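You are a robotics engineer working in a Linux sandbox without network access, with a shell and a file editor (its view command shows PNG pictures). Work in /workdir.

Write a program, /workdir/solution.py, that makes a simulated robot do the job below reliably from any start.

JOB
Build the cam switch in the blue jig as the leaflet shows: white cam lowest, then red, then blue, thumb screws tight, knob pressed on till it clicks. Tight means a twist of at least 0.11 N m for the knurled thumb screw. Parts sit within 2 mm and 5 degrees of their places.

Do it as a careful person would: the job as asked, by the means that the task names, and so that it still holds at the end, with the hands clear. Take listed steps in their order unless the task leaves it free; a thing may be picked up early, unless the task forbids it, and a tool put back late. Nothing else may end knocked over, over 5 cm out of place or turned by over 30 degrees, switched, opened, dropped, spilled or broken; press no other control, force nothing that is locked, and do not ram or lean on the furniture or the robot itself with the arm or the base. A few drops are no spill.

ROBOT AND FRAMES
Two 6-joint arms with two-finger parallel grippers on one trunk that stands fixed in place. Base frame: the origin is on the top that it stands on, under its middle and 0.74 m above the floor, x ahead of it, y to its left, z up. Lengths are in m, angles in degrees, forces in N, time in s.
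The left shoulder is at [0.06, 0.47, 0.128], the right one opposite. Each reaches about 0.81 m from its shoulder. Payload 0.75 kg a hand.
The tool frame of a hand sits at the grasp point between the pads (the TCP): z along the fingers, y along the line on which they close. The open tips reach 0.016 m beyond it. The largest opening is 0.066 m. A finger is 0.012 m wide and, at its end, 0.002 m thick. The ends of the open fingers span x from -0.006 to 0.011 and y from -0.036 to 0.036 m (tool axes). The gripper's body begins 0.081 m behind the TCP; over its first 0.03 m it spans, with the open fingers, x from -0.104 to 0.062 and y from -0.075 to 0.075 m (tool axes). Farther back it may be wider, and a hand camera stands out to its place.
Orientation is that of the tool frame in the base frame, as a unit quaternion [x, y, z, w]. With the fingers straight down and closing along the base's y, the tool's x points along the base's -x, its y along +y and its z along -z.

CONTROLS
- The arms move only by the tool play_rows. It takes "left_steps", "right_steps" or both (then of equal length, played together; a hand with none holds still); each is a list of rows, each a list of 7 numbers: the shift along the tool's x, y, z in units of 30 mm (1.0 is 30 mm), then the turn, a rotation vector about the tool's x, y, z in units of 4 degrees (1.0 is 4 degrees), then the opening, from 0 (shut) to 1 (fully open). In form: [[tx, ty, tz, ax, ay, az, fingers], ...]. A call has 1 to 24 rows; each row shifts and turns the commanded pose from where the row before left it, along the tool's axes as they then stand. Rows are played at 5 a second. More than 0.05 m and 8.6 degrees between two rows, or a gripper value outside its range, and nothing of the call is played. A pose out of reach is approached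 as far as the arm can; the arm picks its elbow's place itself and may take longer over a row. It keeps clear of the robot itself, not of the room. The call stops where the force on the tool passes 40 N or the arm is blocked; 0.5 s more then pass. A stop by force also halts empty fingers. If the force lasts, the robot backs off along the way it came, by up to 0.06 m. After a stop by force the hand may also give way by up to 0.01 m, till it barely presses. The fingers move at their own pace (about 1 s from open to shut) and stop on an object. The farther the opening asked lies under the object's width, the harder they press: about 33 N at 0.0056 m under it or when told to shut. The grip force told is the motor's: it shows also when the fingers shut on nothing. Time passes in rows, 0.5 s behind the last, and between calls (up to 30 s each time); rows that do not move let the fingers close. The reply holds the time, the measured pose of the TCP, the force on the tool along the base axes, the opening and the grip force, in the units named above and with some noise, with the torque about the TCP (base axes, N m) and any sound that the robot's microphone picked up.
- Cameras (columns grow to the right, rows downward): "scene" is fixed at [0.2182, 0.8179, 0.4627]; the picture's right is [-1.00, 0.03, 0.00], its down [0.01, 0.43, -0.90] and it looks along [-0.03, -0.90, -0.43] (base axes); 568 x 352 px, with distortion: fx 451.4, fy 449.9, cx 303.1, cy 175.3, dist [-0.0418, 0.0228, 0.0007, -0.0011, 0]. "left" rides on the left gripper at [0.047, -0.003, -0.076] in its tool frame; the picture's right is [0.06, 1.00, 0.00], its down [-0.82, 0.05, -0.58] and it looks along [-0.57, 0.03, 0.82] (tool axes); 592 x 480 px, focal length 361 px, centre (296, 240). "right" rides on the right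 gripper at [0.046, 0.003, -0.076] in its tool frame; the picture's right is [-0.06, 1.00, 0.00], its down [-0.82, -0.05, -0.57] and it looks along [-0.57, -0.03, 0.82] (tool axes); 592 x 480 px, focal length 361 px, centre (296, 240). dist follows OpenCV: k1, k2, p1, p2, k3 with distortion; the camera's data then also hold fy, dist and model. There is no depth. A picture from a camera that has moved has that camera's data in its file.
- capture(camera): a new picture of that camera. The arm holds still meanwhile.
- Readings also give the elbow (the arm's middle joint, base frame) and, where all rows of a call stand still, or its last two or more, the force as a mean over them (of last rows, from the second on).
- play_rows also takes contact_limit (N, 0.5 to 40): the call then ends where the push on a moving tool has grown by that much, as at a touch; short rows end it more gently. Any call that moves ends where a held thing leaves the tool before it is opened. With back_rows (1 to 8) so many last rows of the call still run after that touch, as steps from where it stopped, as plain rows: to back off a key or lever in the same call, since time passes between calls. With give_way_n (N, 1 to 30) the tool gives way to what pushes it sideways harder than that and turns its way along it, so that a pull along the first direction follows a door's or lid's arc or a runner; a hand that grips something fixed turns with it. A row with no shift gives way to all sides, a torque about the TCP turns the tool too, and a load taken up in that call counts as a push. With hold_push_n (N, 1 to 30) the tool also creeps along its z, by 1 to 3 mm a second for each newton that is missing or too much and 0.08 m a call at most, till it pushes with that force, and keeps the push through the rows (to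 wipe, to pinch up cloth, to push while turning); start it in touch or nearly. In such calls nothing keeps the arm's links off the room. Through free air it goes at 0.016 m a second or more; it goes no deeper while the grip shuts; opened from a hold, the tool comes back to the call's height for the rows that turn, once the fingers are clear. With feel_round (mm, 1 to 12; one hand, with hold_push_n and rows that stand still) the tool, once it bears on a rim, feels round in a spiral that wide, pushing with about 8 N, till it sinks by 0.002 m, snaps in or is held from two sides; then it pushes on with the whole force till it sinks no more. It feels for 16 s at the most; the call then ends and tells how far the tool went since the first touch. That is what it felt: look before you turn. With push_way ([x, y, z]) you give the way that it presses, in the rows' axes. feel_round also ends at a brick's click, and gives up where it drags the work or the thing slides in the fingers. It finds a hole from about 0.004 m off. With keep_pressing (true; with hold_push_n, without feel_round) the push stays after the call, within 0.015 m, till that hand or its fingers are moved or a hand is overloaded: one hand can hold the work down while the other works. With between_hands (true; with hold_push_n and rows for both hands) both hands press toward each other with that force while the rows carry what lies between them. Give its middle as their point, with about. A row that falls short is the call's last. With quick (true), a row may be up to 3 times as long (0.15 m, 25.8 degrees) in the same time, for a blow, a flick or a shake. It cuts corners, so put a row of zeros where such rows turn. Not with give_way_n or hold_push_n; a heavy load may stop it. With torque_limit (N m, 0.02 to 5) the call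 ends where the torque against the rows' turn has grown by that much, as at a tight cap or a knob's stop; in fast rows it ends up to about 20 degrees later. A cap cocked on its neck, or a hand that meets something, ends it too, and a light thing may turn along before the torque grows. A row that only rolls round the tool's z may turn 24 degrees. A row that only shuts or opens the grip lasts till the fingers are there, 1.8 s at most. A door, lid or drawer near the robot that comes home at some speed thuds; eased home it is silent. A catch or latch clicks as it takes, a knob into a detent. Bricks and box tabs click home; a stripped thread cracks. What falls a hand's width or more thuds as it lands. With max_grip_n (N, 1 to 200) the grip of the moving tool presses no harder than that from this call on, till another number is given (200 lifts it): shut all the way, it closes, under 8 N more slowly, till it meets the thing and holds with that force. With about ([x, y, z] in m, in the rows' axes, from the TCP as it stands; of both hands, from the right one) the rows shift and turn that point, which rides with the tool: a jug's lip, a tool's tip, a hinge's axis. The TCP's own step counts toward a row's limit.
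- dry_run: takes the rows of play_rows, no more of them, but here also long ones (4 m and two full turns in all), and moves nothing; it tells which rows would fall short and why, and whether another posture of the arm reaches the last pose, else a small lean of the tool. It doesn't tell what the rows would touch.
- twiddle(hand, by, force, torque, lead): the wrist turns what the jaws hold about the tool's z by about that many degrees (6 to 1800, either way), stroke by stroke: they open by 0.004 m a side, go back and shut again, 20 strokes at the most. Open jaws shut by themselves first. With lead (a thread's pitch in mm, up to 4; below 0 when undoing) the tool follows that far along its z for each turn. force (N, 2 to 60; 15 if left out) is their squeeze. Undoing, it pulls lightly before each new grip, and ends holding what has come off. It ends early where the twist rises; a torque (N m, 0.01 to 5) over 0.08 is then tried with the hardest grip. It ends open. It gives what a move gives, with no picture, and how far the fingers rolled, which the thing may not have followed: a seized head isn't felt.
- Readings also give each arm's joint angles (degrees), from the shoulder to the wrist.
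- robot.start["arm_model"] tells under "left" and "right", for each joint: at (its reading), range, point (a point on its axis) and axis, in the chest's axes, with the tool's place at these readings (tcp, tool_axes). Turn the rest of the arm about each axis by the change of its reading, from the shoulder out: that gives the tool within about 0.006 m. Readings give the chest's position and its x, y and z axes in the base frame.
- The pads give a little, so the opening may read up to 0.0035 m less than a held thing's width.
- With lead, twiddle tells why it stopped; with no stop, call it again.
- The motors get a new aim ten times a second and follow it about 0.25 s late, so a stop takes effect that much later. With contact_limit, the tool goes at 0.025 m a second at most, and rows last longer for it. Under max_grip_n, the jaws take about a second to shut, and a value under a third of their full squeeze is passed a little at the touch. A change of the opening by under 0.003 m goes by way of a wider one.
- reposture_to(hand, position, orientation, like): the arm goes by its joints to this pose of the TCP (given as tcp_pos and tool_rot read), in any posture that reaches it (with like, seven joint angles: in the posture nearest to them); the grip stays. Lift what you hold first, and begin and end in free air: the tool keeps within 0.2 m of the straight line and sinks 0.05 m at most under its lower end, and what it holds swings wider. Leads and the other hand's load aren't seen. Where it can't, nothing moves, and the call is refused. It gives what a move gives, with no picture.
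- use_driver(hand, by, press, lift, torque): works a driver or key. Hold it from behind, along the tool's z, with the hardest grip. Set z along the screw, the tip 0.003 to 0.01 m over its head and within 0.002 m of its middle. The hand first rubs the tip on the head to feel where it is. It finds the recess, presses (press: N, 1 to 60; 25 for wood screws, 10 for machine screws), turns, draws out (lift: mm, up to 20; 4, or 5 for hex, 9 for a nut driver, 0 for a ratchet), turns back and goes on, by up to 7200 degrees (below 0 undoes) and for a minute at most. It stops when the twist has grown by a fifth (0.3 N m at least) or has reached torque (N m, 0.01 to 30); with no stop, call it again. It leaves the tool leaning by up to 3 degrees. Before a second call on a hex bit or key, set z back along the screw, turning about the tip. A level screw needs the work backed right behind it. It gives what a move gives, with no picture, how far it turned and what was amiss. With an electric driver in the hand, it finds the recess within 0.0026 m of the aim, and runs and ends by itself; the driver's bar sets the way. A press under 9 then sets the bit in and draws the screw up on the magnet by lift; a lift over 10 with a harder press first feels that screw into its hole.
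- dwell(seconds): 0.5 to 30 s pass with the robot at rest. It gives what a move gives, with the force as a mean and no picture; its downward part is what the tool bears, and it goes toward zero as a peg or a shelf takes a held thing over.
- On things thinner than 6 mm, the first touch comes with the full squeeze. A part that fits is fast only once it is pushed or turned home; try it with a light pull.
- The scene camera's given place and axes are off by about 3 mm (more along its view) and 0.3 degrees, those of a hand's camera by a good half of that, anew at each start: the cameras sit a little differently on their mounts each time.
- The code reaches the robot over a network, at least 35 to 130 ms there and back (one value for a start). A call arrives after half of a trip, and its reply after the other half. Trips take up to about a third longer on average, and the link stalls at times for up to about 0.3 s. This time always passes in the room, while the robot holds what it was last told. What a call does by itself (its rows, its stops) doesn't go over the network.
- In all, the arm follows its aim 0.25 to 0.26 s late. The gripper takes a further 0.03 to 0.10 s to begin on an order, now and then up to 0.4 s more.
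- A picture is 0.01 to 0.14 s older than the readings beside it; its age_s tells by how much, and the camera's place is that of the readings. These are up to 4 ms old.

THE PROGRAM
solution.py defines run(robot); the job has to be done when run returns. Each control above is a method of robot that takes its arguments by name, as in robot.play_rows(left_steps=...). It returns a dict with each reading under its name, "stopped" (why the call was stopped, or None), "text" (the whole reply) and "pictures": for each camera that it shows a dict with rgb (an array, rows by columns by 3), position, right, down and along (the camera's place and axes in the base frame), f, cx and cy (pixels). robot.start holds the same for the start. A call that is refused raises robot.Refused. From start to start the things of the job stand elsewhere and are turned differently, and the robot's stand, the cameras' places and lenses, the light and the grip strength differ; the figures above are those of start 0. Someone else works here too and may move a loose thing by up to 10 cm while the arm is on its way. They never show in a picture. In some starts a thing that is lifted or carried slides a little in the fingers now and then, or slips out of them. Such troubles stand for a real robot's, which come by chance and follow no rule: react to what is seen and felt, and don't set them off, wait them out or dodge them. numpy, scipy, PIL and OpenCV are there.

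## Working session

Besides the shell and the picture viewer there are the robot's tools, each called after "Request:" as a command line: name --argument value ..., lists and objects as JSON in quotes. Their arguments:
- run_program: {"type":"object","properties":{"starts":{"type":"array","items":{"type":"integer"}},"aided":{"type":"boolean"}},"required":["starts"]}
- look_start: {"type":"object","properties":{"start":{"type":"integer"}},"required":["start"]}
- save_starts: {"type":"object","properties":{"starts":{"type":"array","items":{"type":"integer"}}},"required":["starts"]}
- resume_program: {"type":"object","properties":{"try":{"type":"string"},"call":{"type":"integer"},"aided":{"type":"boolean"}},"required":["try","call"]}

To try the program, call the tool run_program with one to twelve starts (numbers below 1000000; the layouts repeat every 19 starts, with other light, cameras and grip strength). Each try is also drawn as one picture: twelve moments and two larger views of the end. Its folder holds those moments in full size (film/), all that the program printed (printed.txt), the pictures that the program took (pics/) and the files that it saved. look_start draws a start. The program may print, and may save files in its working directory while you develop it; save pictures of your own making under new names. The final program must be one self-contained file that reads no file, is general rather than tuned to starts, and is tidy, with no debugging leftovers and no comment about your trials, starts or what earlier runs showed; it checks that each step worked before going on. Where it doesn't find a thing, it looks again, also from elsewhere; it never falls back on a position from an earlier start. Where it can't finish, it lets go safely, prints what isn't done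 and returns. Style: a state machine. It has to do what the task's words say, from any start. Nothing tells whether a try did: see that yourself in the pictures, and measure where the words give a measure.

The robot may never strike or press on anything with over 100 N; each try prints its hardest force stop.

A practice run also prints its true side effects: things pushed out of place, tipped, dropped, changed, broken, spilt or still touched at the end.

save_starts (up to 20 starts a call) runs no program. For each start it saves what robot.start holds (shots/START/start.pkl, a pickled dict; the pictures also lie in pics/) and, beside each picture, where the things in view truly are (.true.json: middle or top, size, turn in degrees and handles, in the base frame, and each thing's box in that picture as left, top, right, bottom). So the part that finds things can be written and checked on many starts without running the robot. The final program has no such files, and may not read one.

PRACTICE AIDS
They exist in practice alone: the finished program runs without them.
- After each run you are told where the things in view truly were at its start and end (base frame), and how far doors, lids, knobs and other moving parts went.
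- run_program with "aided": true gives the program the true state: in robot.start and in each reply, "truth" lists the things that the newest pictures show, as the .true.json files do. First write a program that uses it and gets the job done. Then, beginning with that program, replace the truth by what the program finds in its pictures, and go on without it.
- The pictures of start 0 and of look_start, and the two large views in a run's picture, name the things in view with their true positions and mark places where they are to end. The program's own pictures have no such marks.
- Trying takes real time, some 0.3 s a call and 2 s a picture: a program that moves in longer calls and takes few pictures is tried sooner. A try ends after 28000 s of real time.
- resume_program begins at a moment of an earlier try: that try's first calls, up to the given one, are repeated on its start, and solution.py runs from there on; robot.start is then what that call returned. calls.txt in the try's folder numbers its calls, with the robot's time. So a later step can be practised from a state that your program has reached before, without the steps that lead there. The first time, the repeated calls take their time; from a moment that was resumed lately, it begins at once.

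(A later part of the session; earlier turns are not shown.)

View /workdir/v/a.png

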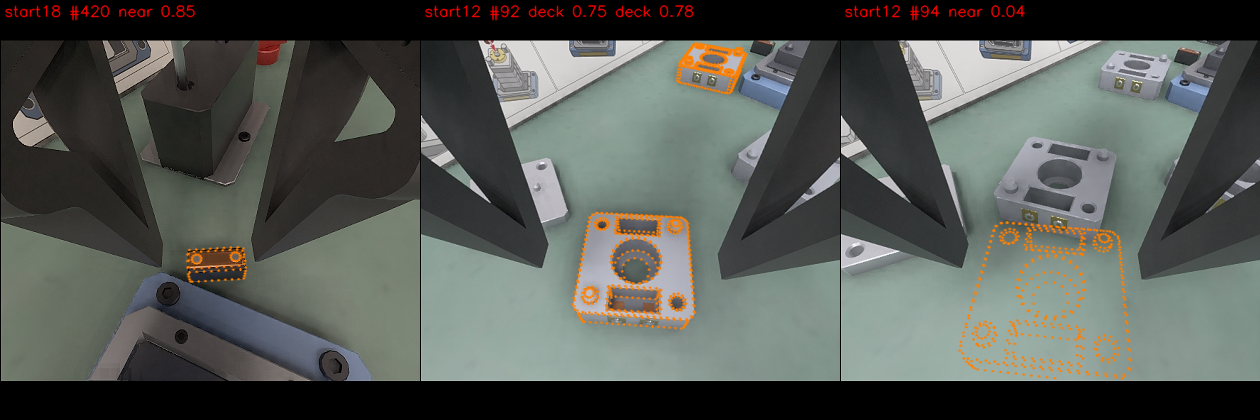

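```bash
cd /workdir && wc -l src/*.py && cat src/job.py
```

```text
   241 src/arm.py
   177 src/bench.py
    50 src/devtools.py
   132 src/find.py
   183 src/geom.py
   633 src/job.py
    39 src/kin.py
    74 src/model.py
    96 src/parts.py
   193 src/room.py
   167 src/track.py
  1985 total

# ---------------------------------------------------------------- the job

Plan = namedtuple('Plan', 'cost arm thing hold opening seat')
SURVEY = [(25, 290, 25), (55, 370, 0), (85, 290, 0), (100, 170, 0), (55, 200, 10)]
SPOTS = [np.array([x, y, 0.0]) for x in (10, 150, 290) for y in (-330, -210, -90, 90, 210, 330)]
HEAD_WIDTH = 15.6
JUST_TAKEN = np.array([2, 0.4, 0.6, 0.01, 0.01, 0.02])
STEADY = np.array([1, 0.3, 0.25, 0.005, 0.005, 0.01])
SLID = np.array([4, 0.4, 4, 0.012, 0.12, 0.02])


def raised(place, by):
    return pose((0, 0, by)) @ place


def hovering(pick):
    """From where the hand looks at what it is about to take."""
    return raised(pick, 17) @ pose((0, 0, -28))


def crowding(room):
    """The cost of having only so many mm of room."""
    return 0.0 if room > 10 else 0.5 * (10 - room) + 4 * max(0, 4 - room) + 20 * max(0, 1 - room)


def strain(arm, tool):
    """The cost of a posture: a wrist turned far, or the hand close to the mast, truly or by its readings."""
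    joints = arm.model.joints(tool)
    if joints is None:
        return np.inf
    told, roll = links(arm.model.shoulder, joints - arm.lags.mean(0))[0], np.degrees(abs(joints[5]))
    room = clearance(np.array([carry(place, OPEN_HAND) for place in (tool, told)]), BODY).min()
    return max(0.0, roll - 45) / 15 + max(0.0, roll - 150) + crowding(room - 2) if room > -2 else np.inf


class Builder:
    """The state machine: each state does one thing, checks it and returns the next state."""

    def __init__(self, robot):
        self.link = Link(robot)
        self.arms = [Arm(self.link, hand) for hand in ('left', 'right')]
        self.bench = Bench([arm.model for arm in self.arms])
        self.views, self.failed = [], []
        self.plan = self.held = self.target = self.seat = self.centre = None
        self.last_seen = np.array([150.0, 0.0, 0.0])
        self.attempts = self.hitches = 0
        self.sought = False

    def run(self):
        state = self.survey
        while state is not None:
            note_state(self, state)  #dev
            try:
                state = state()
            except self.link.robot.Refused:
                note('refused', traceback.format_exc()[-300:])  #dev
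                state = self.after_refusal(state)

    def after_refusal(self, state):
        self.attempts += 1
        for arm in self.arms:
            arm.sure_of_aim = False
        if state in (self.give_up, self.finish):
            return None
        return self.give_up if self.attempts > 12 or not self.bench.things else self.choose if self.held is None else self.mend

    @property
    def step(self):
        return STEPS[len(self.bench.built)]

    # -- getting about

    def way(self, arm, goal, onward=()):
        """A route to a pose, and through others after it, that the robot would follow; or None."""
        if not arm.sure_of_aim:
            arm.regain_aim()
        points = hand_points(max(arm.opening(), arm.grip))
        if self.held is not None and arm is self.plan.arm:
            points = np.vstack([points, carry(self.held, SHAPES[self.step.name].points[::5])])
        beyond = [arm.model.joints(place) for place in onward]
        if any(joints is None for joints in beyond):
            return None
        tried = routes(arm, goal, points, self.bench.obstacles(), self.bench.ground)
        return next((path for path in tried if arm.allows(path + beyond)), None)

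    def travel(self, arm, goal):
        path = self.way(arm, goal)
        return path is not None and arm.follow(path, 40, 1)

    def park(self, arm):
        goal = hanging((290, 450 * arm.side, 200), 0)
        for rise in (np.clip(175 - arm.tool()[2, 3], 5, 50), 30):
            if np.linalg.norm((arm.tool() - goal)[:3, 3]) > 40:
                arm.move(raised(arm.tool(), rise), 20)
                self.travel(arm, goal)

    def make_way(self, arm):
        for other in self.arms:
            if other is not arm:
                self.park(other)

    def visit(self, arm, point, back=45, height=150, turn=0):
        """Takes a hand to where its camera has a point in view; tells whether it got there."""
        toward = point - arm.model.shoulder
        heading = np.arctan2(toward[1], toward[0]) + np.radians(turn)
        return self.travel(arm, hanging((point[0], point[1], height), heading) @ pose((back, 0, 0)))

    def view_of(self, point, turn=0):
        """A view of a point from the nearer hand that gets there, or None."""
        for arm in sorted(self.arms, key=lambda arm: np.linalg.norm(point - arm.model.shoulder)):
            self.make_way(arm)
            if any(self.visit(arm, point, back, 140 + point[2] / 2, turn) for back in (45, 80, 115)):
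                return arm.look()
        return None

    # -- planning

    def room_at(self, pick, thing, opening):
        return clearance(carry(pick, hand_points(round(opening))), self.bench.obstacles(thing, pick))

    def plans_with(self, cost, arm, thing, hold):
        """Plans that take a thing in this way, one for each way round that it fits its seat."""
        step, pick = self.step, thing.pose @ hold.taking
        cost += strain(arm, pick)
        if cost > 300 or any(arm.model.joints(place) is None for place in (hovering(pick), raised(pick, 65))):
            return
        openings = [min(hold.span + spare, FULL_OPENING) for spare in (12, 7)]
        rooms = [crowding(self.room_at(pick, thing, opening)) + 3 * k for k, opening in enumerate(openings)]
        opening = openings[int(np.argmin(rooms))]
        cost += min(rooms) + min(30, self.bench.ground.intrusion(carry(pick, OPEN_HAND)) / 2)
        cost += 25 * sum(np.abs(gap(pick, other) / (15, 15, 15, 0.2, 0.2, 0.2)).max() < 1 for other in self.failed)
        if min(rooms) > 100:
            return
        if hold.makeshift:
            yield Plan(cost, arm, thing, hold, opening, None)
            return
        standing = [obstacle for name, place in self.bench.built if name == 'screw'
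                    for obstacle in obstacles_of(name, self.bench.jig @ place)]
        for turn in {'foot': (0,), 'screw': range(0, 360, 45)}.get(step.name, (0, 180)):
            seat = upright(step.seat, np.radians(turn))
            put = self.bench.jig @ seat @ hold.keeping
            extra = 2 * strain(arm, put) + crowding(clearance(carry(put, hand_points(hold.width + 8)), standing))
            if extra < 200 and arm.model.joints(raised(put, step.mouth + 30)) is not None:
                yield Plan(cost + extra, arm, thing, hold, opening, seat)

    def plans(self, things):
        """Ways to take one of these things, the cheapest first; those by the mast or the growing stack go early."""
        options, waiting = [], []
        for arm, thing in product(self.arms, things):
            reach, from_jig, from_mast = (np.linalg.norm(thing.pose[:2, 3] - point[:2])
                                          for point in (arm.model.shoulder, self.bench.jig[:3, 3], 0 * Z))
            cost = reach / 40 + min(from_jig, 130) / 4 + 2.5 * np.clip(from_mast - 95, 0, 25)
            options += [(cost + hold.cost, arm, thing, hold) for hold in holds_for(self.step.name)]
        for option in sorted(options, key=lambda option: option[0]):
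            while waiting and waiting[0].cost < option[0] + 5:
                yield waiting.pop(0)
            waiting = sorted(waiting + list(self.plans_with(*option)), key=lambda plan: plan.cost)
        yield from waiting

    def first_feasible(self, plans):
        """The cheapest plan that the robot would follow; each pose is asked about only once."""
        answers = {}

        def reachable(arm, *poses):
            key = (arm.hand, poses[-1].round(2).tobytes())
            if key not in answers:
                self.make_way(arm)
                answers[key] = self.way(arm, poses[0], poses[1:]) is not None
            return answers[key]

        for plan in plans:
            pick = plan.thing.pose @ plan.hold.taking
            if len(answers) > 100:
                break
            if reachable(plan.arm, hovering(pick), raised(pick, 17), pick):
                put = None if plan.hold.makeshift else self.bench.jig @ plan.seat @ plan.hold.keeping
                if put is None or reachable(plan.arm, raised(put, self.step.mouth + 25), put):
                    return plan
        return None

    def free_places(self, arm):
        """Poses of the tool that stand the held part on bare table, the handiest first."""
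        obstacles, found = self.bench.obstacles() + BODY, []
        points = np.vstack([OPEN_HAND, carry(self.held, SHAPES[self.step.name].points[::5])])
        for x, y, turn in product(range(60, 340, 35), range(-330, 340, 35), np.radians(range(0, 360, 60))):
            tool = upright((x, y, 0), turn) @ inverse(self.held)
            if self.bench.ground.is_bare(np.array([x, y])) and math.hypot(x, y) > 130 and arm.model.joints(tool) is not None:
                placed = carry(tool, points)
                cost = np.linalg.norm((tool - arm.tool())[:2, 3]) / 15 + strain(arm, tool) + self.bench.ground.intrusion(placed)
                found.append((cost + 2 * max(0.0, 25 - clearance(placed, obstacles)), tool))
        return [tool for _, tool in sorted(found, key=lambda entry: entry[0])[:25]]

    # -- seeing

    def fit_held(self, view, spread=STEADY):
        """Brings the held part's pose in the hand up to date; tells whether it was seen."""
        members, guess = [(SHAPES[self.step.name], np.eye(4))], inverse(view.mount) @ self.held
        axes = np.kron(np.eye(2), self.held[:3, :3])
        tight, loose = (axes.T @ np.diag(1 / np.square(sizes)) @ axes for sizes in (spread, SLID))
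        fit = best_of(fit_edges(view, members, guess, tight, (), (5, 3, 2), start)
                      for start in (guess, slide(view, members, guess, 8)[1]))
        moved = np.linalg.norm(gap(guess, fit.place)[:3]) > (0.5 if spread is STEADY else 2.5)
        if moved or fit.score < 0.6:
            tipped = [inverse(view.mount) @ pose((0, 0, 12 + down), rotation_of(Y * tip)) @ pose((0, 0, -12)) @ self.held
                      for down, tip in product((0, 3, 6), np.radians([0, 4, -4, 9, -9, 15, -15]))]
            other = best_of(fit_edges(view, members, guess, loose, (), (5, 3, 2), slide(view, members, start, 20)[1])
                            for start in tipped)
            note('doubt', fit.score, other.score, gap(self.held, view.mount @ other.place))  #dev
            fit = other if other.score > fit.score + 0.02 else fit
        note_fit(view, 'held', members, fit, (), gap(guess, fit.place))  #dev
        if fit.score > 0.5 and (moved or spread is not STEADY or np.linalg.norm(gap(guess, fit.place)[:3]) > 0.5):
            self.held = view.mount @ fit.place
        return fit.score > 0.45

    def sight_seat(self):
        """Looks at the held part and the stack together; the seat's pose as this arm reckons it, or None."""
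        view = self.plan.arm.look()
        if not self.holding() or not self.fit_held(view):
            return None
        blockers = [(SHAPES[self.step.name], inverse(view.mount) @ self.held)]
        stack = self.bench.find_stack(view, blockers)
        if stack.score < 0.35 and stack.count > 300:
            return None
        if stack.score < 0.42 or stack.count < 120:
            stack.place = view.place(self.bench.jig)
        if not self.bench.wanted('plate'):
            stack = self.bench.find_top(view, stack, blockers)
        seat = view.camera() @ stack.place @ self.plan.seat
        if self.step.name == 'screw':
            seat = seat @ upright((0, 0, 0), yaw_of(inverse(seat) @ self.plan.arm.tool() @ self.held))
        return seat

    def find_screw(self, view, thing):
        """The fit of a screw that stands, perhaps leaning, in the holder."""
        holder = self.bench.named('holder')[0]
        stand = best_fit(view, 'holder', [view.place(holder.pose)], 8, LYING)
        guess = (stand.place if stand.score > 0.5 else view.place(holder.pose)) @ inverse(holder.pose) @ thing.pose
        fit = best_fit(view, 'screw head', [guess], 6, np.array([3, 3, 0.3, 1e-3, 1e-3, 1e-3]))
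        note_fit(view, 'screw', [(SHAPES['screw head'], np.eye(4))], fit, (), gap(guess, fit.place))  #dev
        lean = np.cross(Z, gap(guess, fit.place)[:3]) / 73
        fit.place = fit.place @ pose((0, 0, 94), rotation_of(lean)) @ pose((0, 0, -94))
        return fit

    def holding(self):
        opening, hold = self.plan.arm.opening(), self.plan.hold
        return opening > 3 if hold.makeshift else abs(opening + 1.2 - hold.width) < 2.5

    def is_seated(self, view):
        """Whether a view shows the part in its seat."""
        name = self.step.name
        members, covering = [(SHAPES[name], np.eye(4))], [(SHAPES[name], view.place(self.bench.jig @ self.plan.seat))]
        stack = self.bench.find_stack(view, covering)
        if stack.score < 0.42:
            stack.place = view.place(self.bench.jig)
        base = (stack if self.bench.wanted('plate') else self.bench.find_top(view, stack, covering)).place
        guess = base @ self.plan.seat
        if name == 'bridge':
            pixels = view.project(carry(guess, list(product(np.linspace(-2.8, 2.8, 7), np.linspace(-5, 5, 9), [12.8]))))
            share = view.sample((view.colours['copper'] | view.colours['glare']).astype(np.float32), pixels).mean()
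            note('copper', 100 * share)  #dev
            return share > 0.7
        blockers, lean = [(shape, base @ place) for shape, place in self.bench.members()], 0.002 if name == 'screw' else 0.03
        fit = best_of(fit_edges(view, members, guess, np.array([0.5, 0.5, 5, lean, lean, 0.08]), blockers, (5, 3, 2),
                                guess @ pose((0, 0, by))) for by in (0, 3, 6, 10, 14))
        off = gap(guess, fit.place)
        note_fit(view, 'placed', members, fit, blockers, off)  #dev
        return fit.score > 0.42 and abs(off[2] - 0.3) < 3

    # -- states: finding

    def survey(self):
        """Looks over the table with both hands' cameras."""
        for arm in self.arms:
            arm.regain_aim()
            for angle, reach, turn in SURVEY:
                heading = -arm.side * np.radians(angle)
                position = arm.model.shoulder * (1, 1, 0) + (reach * np.cos(heading), reach * np.sin(heading), 190)
                arm.move(nudged(hanging(position, heading - arm.side * np.radians(turn)), [0, 0, 0, 0, 0.21, 0]), 45, 1)
                self.views.append(arm.look())
        self.bench.find_jig(self.views)
        if self.bench.jig is None:
            return self.give_up
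        for view in self.views:
            self.bench.ground.add(view, view.silhouette(SHAPES['jig'], view.place(self.bench.jig), 12))
< truncated lines 299-337 >
...uilt) >= LIMIT: return dev_end(self)  #dev
        if len(self.bench.built) == len(STEPS):
            return self.finish
        if self.bench.lacks(self.step.name) and not self.sought:
            return self.seek
        self.attempts += 1
        if self.attempts > 12:
            return self.give_up
        things = self.bench.named(self.step.name)
        plan = self.first_feasible(self.plans(things))
        if plan is None:
            self.last_seen = things[0].pose[:3, 3] if things else self.last_seen
            return self.give_up if self.sought else self.seek
        self.plan, self.last_seen, self.sought, self.hitches = plan, plan.thing.pose[:3, 3], False, 0
        note_plan(self)  #dev
        return self.approach

    # -- states: taking

    def approach(self):
        """Looks at the part from above, and goes on if it lies as planned."""
        arm, thing = self.plan.arm, self.plan.thing
        before, pick = thing.pose, thing.pose @ self.plan.hold.taking
        room = self.room_at(pick, thing, self.plan.opening)
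        self.make_way(arm)
        for back, arm.grip in ((18, FULL_OPENING), (0, FULL_OPENING), (0, self.plan.opening))[thing.name not in LARGE:]:
            hover = hovering(pick) @ pose((back, 0, 0))
            if self.room_at(hover, thing, arm.grip) > (8 if arm.grip == FULL_OPENING else -2) and self.travel(arm, hover):
                break
        else:
            self.failed.append(pick)
            return self.choose
        view = arm.look()
        shown = self.bench.take_in(view)
        fit = self.find_screw(view, thing) if thing.name == 'screw' else shown.get(thing)
        if fit is None or fit.score < 0.4 or thing.name != self.step.name:
            thing.misses += 1
            self.failed.append(pick)
            return self.choose
        place = view.camera() @ fit.place
        self.target = place if thing.name == 'screw' else levelled(place, place[2, 3])
        if abs(wrap(yaw_of(place) - yaw_of(before))) > np.pi / 2 and thing.name != 'foot':
            self.target = self.target @ HALF_TURN
        off = gap(before, self.target)
        hemmed = self.room_at(self.target @ self.plan.hold.taking, thing, self.plan.opening) < min(room - 2, 3)
        moved = np.linalg.norm(off[:2]) > 12 or abs(off[5]) > 0.15 or hemmed
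        return self.choose if moved and thing.name != 'screw' else self.grasp

    def grasp(self):
        arm, hold, shape = self.plan.arm, self.plan.hold, SHAPES[self.step.name]
        clear = min(shape.high[2] + TIP - hold.taking[2, 3], 14) + 4
        if self.room_at(self.target @ hold.taking, self.plan.thing, arm.grip) < 8:
            arm.set_grip(self.plan.opening)
        arm.grip = self.plan.opening
        if not arm.poise(self.target @ hold.taking, np.eye(4), clear + 2):
            return self.let_go
        view = arm.look()
        if self.step.name == 'screw':
            fit = best_fit(view, 'screw head', [view.place(self.target)], 3, np.array([3, 3, 0.5, 1e-3, 1e-3, 1e-3]))
        else:
            fit = best_fit(view, self.step.name, [view.place(self.target)], 3, np.array([3, 3, 0.7, 0.006, 0.006, 0.05]))
        note_fit(view, 'near', [(shape, np.eye(4))], fit, (), gap(view.place(self.target), fit.place))  #dev
        if fit.score < 0.4:
            return self.let_go
        self.target = view.camera() @ fit.place
        pick = self.target @ hold.taking
        arm.settle(pick, over=clear - 3, within=1.1, turn=1.5, lean=1.2, tries=4)
        if not arm.settle(pick, within=2.2, turn=5, lean=3, tries=0):
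            return self.let_go
        start = arm.joints()
        arm.sink(start, pick[2, 3], arc=clear + 8, pace=6)
        over = arm.tool()[2, 3] - pick[2, 3]
        if over > 1.2:
            arm.sink(start, pick[2, 3] - min(over, 3), arc=clear + 8)
        if arm.tool()[2, 3] - pick[2, 3] > 4:
            return self.let_go
        held, nominal = inverse(arm.tool()) @ self.target, inverse(hold.keeping)
        tipped = vector_of(held[:3, :3] @ nominal[:3, :3].T)[1]
        self.held = pose((held[0, 3], 0, held[2, 3]), rotation_of(Y * tipped) @ nominal[:3, :3])
        arm.set_grip(0, max_grip_n=200)
        note('grip', arm.opening(), arm.reading('gripper_force'), gap(nominal, held))  #dev
        return self.lift if self.holding() else self.let_go

    def lift(self):
        arm = self.plan.arm
        self.bench.things.remove(self.plan.thing)
        height = 55 if self.step.name == 'screw' else 25
        arm.move(self.target @ pose((0, 0, height)) @ inverse(self.target) @ arm.tool(), 12, 1)
        if self.holding() and self.plan.hold.makeshift:
            return self.set_down
        return self.bring if self.holding() and self.fit_held(arm.look(), JUST_TAKEN) else self.mend

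    def let_go(self):
        """Leaves the part where it lies, to try another way."""
        arm = self.plan.arm
        self.failed.append(self.target @ self.plan.hold.taking)
        self.held = None
        arm.set_grip(self.plan.opening)
        arm.move(hovering(arm.tool()), 10)
        return self.choose

    # -- states: placing

    def bring(self):
        arm = self.plan.arm
        over = raised(self.bench.jig @ self.plan.seat, self.step.mouth + 22)
        seat = self.sight_seat() if self.travel(arm, over @ inverse(self.held)) else None
        if seat is None or not arm.poise(raised(seat, self.step.mouth - 1), self.held, 10):
            return self.mend
        return self.align

    def align(self):
        """Looks and corrects till the part hangs over its seat; after misses it aims a little aside."""
        arm = self.plan.arm
        aside = 0.9 * (self.hitches > 1) * np.array([np.cos(2.4 * self.hitches), np.sin(2.4 * self.hitches), 0])
        for _ in range(5):
            self.seat = self.sight_seat()
            if self.seat is None:
                return self.mend
            goal = raised(self.seat, self.step.mouth - 1) @ pose(aside)
            if arm.settle(goal, self.held, 2.5, 0.65, 0.8, 1.0, 0):
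                break
            arm.settle(goal, self.held, 4)
        return self.insert if self.holding() and arm.settle(goal, self.held, 0, 2, 3, 3, 0) else self.mend

    def insert(self):
        """Lowers the part in small steps, and backs off if it stops short of its seat."""
        arm, step = self.plan.arm, self.step
        start, level = arm.joints(), self.seat[2, 3]
        lowest = carry(inverse(self.held), [(-3, 0, TIP), (9, 0, TIP)])[:, 2].min()
        floor = {'bridge': step.mouth - lowest, 'screw': 9, 'knob': 5}.get(step.name, 0)
        arc = (arm.tool() @ self.held)[2, 3] - level - step.mouth + 3
        depths = np.linspace(step.mouth - 3, floor - 2.5, int((step.mouth - floor) / 5) + 2)
        self.link.sounds = ''
        for depth in np.r_[depths[:-1][:3], depths[4:-1:2], depths[-1]]:
            arm.sink(start, level + depth, self.held, arc)
            height = (arm.tool() @ self.held)[2, 3] - level
            if height > depth + 4.5 or not self.holding():
                break
        note('inserted', height, floor)  #dev
        if not self.holding():
            return self.mend
        if height < floor + 2.5:
            return self.press if step.name == 'knob' else self.release
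        self.hitches += 1
        arm.move(raised(arm.tool(), step.mouth + 8 - height), 8)
        if self.hitches > 6 or not arm.poise(raised(self.seat, step.mouth - 1), self.held, 10):
            return self.mend
        return self.align

    def press(self):
        """Presses the knob on till it clicks."""
        arm = self.plan.arm
        for force in (22, 28, 30):
            if 'snap' not in self.link.sounds and 'click' not in self.link.sounds:
                arm.play([arm.aim] * 12, hold_push_n=force)
                arm.aim, arm.sure_of_aim = arm.told_tool(), False
                note('press', self.link.sounds, (arm.tool() @ self.held)[2, 3])  #dev
        return self.release

    def withdraw(self, opening):
        """Opens the fingers and takes the hand up to where it sees what it held."""
        arm = self.plan.arm
        if arm.sure_of_aim:
            arm.play(arm.aims([arm.command_for(arm.joints(), np.zeros(6))], 5))
        arm.set_grip(opening, max_grip_n=200)
        self.held = None
        arm.move(raised(arm.tool(), 26), 8)
        arm.grip = FULL_OPENING
        for back in (40, 20, 0):
            path = arm.line(raised(arm.tool(), 28) @ pose((back, 0, 0)))
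            if path and arm.allows(path):
                arm.follow(path, 15, 1)
                break

    def release(self):
        self.withdraw(self.plan.hold.width + (6 if self.step.name == 'screw' else 8))
        return self.reach_head if self.step.name == 'screw' else self.check

    def check(self):
        """Counts the part as built if a picture shows it in its seat."""
        seat = self.bench.jig @ self.plan.seat
        views = chain([self.plan.arm.look()], (self.view_of(seat[:3, 3], turn) for turn in (45, -45)))
        if any(view is not None and self.is_seated(view) for view in views):
            self.bench.built.append((self.step.name, self.plan.seat))
            self.attempts, self.failed = 0, []
            return self.choose
        self.last_seen = seat[:3, 3]
        return self.reach_head if self.step.name == 'screw' else self.choose

    # -- states: tightening

    def reach_head(self):
        """Sets a hand's fingers, straight down, round the head of the screw that stands in its hole."""
        self.attempts += 1
        seat, plans = upright(self.step.seat), []
        for arm, heading in product(self.arms, np.radians(range(0, 360, 20))):
            hold = hanging((0, 0, 92 + TIP), heading)
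            tool = self.bench.jig @ seat @ hold
            if all(arm.model.joints(raised(tool, by)) is not None for by in (0, 40)):
                cost = strain(arm, tool) - min(clearance(carry(tool, OPEN_HAND), BODY), 70) / 4 + 6 * (arm is not self.plan.arm)
                plans.append(Plan(cost, arm, None, Hold(0, HEAD_WIDTH, HEAD_WIDTH, hold, hold, False), HEAD_WIDTH + 6, seat))
        for self.plan in sorted(plans, key=lambda plan: plan.cost) if self.attempts < 12 else ():
            arm, tool = self.plan.arm, self.bench.jig @ seat @ self.plan.hold.taking
            self.make_way(arm)
            if self.way(arm, raised(tool, 36), [tool]) is not None and self.travel(arm, raised(tool, 36)):
                break
        else:
            return self.give_up
        arm.grip = self.plan.opening
        arm.poise(tool, np.eye(4), 25)
        view = arm.look()
        stack = self.bench.find_stack(view)
        tool = (view.camera() @ stack.place if stack.score > 0.42 else self.bench.jig) @ seat @ self.plan.hold.taking
        arm.settle(tool, over=19, within=0.7, turn=3, lean=1.2)
        start = arm.joints()
        for by in (12, 5, 0):
            arm.sink(start, tool[2, 3] + by, arc=12)
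            if arm.tool()[2, 3] > tool[2, 3] + by + 4.5:
                self.withdraw(self.plan.opening)
                return self.reach_head
        self.target = pose(tool[:3, 3], arm.tool()[:3, :3])
        return self.tighten

    def stroke(self, low, high, squeeze, torque, pace):
        """Takes the screw's head anew and turns it; tells whether it resisted with that torque."""
        arm = self.plan.arm
        arm.set_grip(HEAD_WIDTH + 5)
        if not arm.sure_of_aim:
            arm.regain_aim()
        arm.roll(low, 23)
        miss = (arm.model.joints(self.target) - arm.joints())[:5]
        self.centre += np.clip(0.4 * miss, -0.003, 0.003) * (np.abs(miss) > 0.002)
        arm.play(arm.aims([np.r_[self.centre, low]], 5))
        arm.set_grip(0, max_grip_n=squeeze)
        held = self.holding()
        arm.roll(high, pace, torque_limit=torque)
        note('stroke', squeeze, torque, np.degrees(arm.joints()[5] - low), (arm.tool() - self.target)[:3, 3], arm.opening(), arm.reading('wrist_torque')[2], (self.link.reading['stopped'] or '')[30:55])  #dev
        return held and 'torque' in (self.link.reading['stopped'] or '')

    def tighten(self):
        """Runs the screw down with a light grip, then turns it home with the hardest."""
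        arm = self.plan.arm
        low, high = arm.free_roll()
        self.centre = arm.command_for(arm.model.joints(self.target), np.zeros(6))[:5]
        note('range', np.degrees(low), np.degrees(high))  #dev
        first = max(low, (low + high) / 2 - 0.5)
        last = min(high, first + 1.0)
        tight, turned = False, 0.0
        while not tight and turned < 22 * np.pi:
            turned += max(high - low, 0.5)
            if self.stroke(low, high, 15, 0.06, 18) or turned > 15 * np.pi:
                for _ in range(2):
                    self.stroke(first, last, 200, 0.18, 4)
                tight = self.stroke(first, last, 200, 0.12, 2.5)
        self.withdraw(HEAD_WIDTH + 5)
        return self.check if tight else self.reach_head

    # -- states: when something is amiss

    def mend(self):
        """After a hitch on the way: goes on if the part is still held well."""
        arm = self.plan.arm
        self.hitches += 1
        self.last_seen = (arm.tool() @ self.held)[:3, 3]
        arm.set_grip(0)
        if arm.opening() < 3:
            self.held, arm.grip = None, FULL_OPENING
            arm.move(raised(arm.tool(), 30), 10)
            return self.choose
        arm.move(raised(arm.tool(), 10), 8, 1)
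        if self.hitches < 6 and self.holding() and not self.plan.hold.makeshift and self.fit_held(arm.look(), SLID):
            return self.bring
        return self.set_down if self.hitches > 1 else self.mend

    def put_on_table(self):
        """Stands the held part on a free spot; tells whether it did."""
        arm = self.plan.arm
        for tool in self.free_places(arm):
            if self.way(arm, raised(tool, 30), [tool]) is not None and self.travel(arm, raised(tool, 30)):
                start = arm.joints()
                for by in (14, 7, 2, -2):
                    arm.sink(start, tool[2, 3] + by, arc=0)
                    if arm.tool()[2, 3] > tool[2, 3] + by + 3.5:
                        break
                self.last_seen = (tool @ self.held)[:3, 3]
                self.bench.expect(self.step.name, tool @ self.held)
                self.withdraw(arm.opening() + 12)
                return True
        return False

    def set_down(self):
        """Puts the part down, to take it anew."""
        self.failed.append(self.target @ self.plan.hold.taking)
        return self.choose if self.put_on_table() else self.give_up

    def give_up(self):
        print('Not done:', ', '.join(step.name for step in STEPS[len(self.bench.built):]))
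        if self.held is not None and not self.put_on_table():
            self.withdraw(FULL_OPENING)
        return self.finish

    def finish(self):
        for arm in self.arms:
            self.park(arm)
        return None


def run(robot):
    Builder(robot).run()
```

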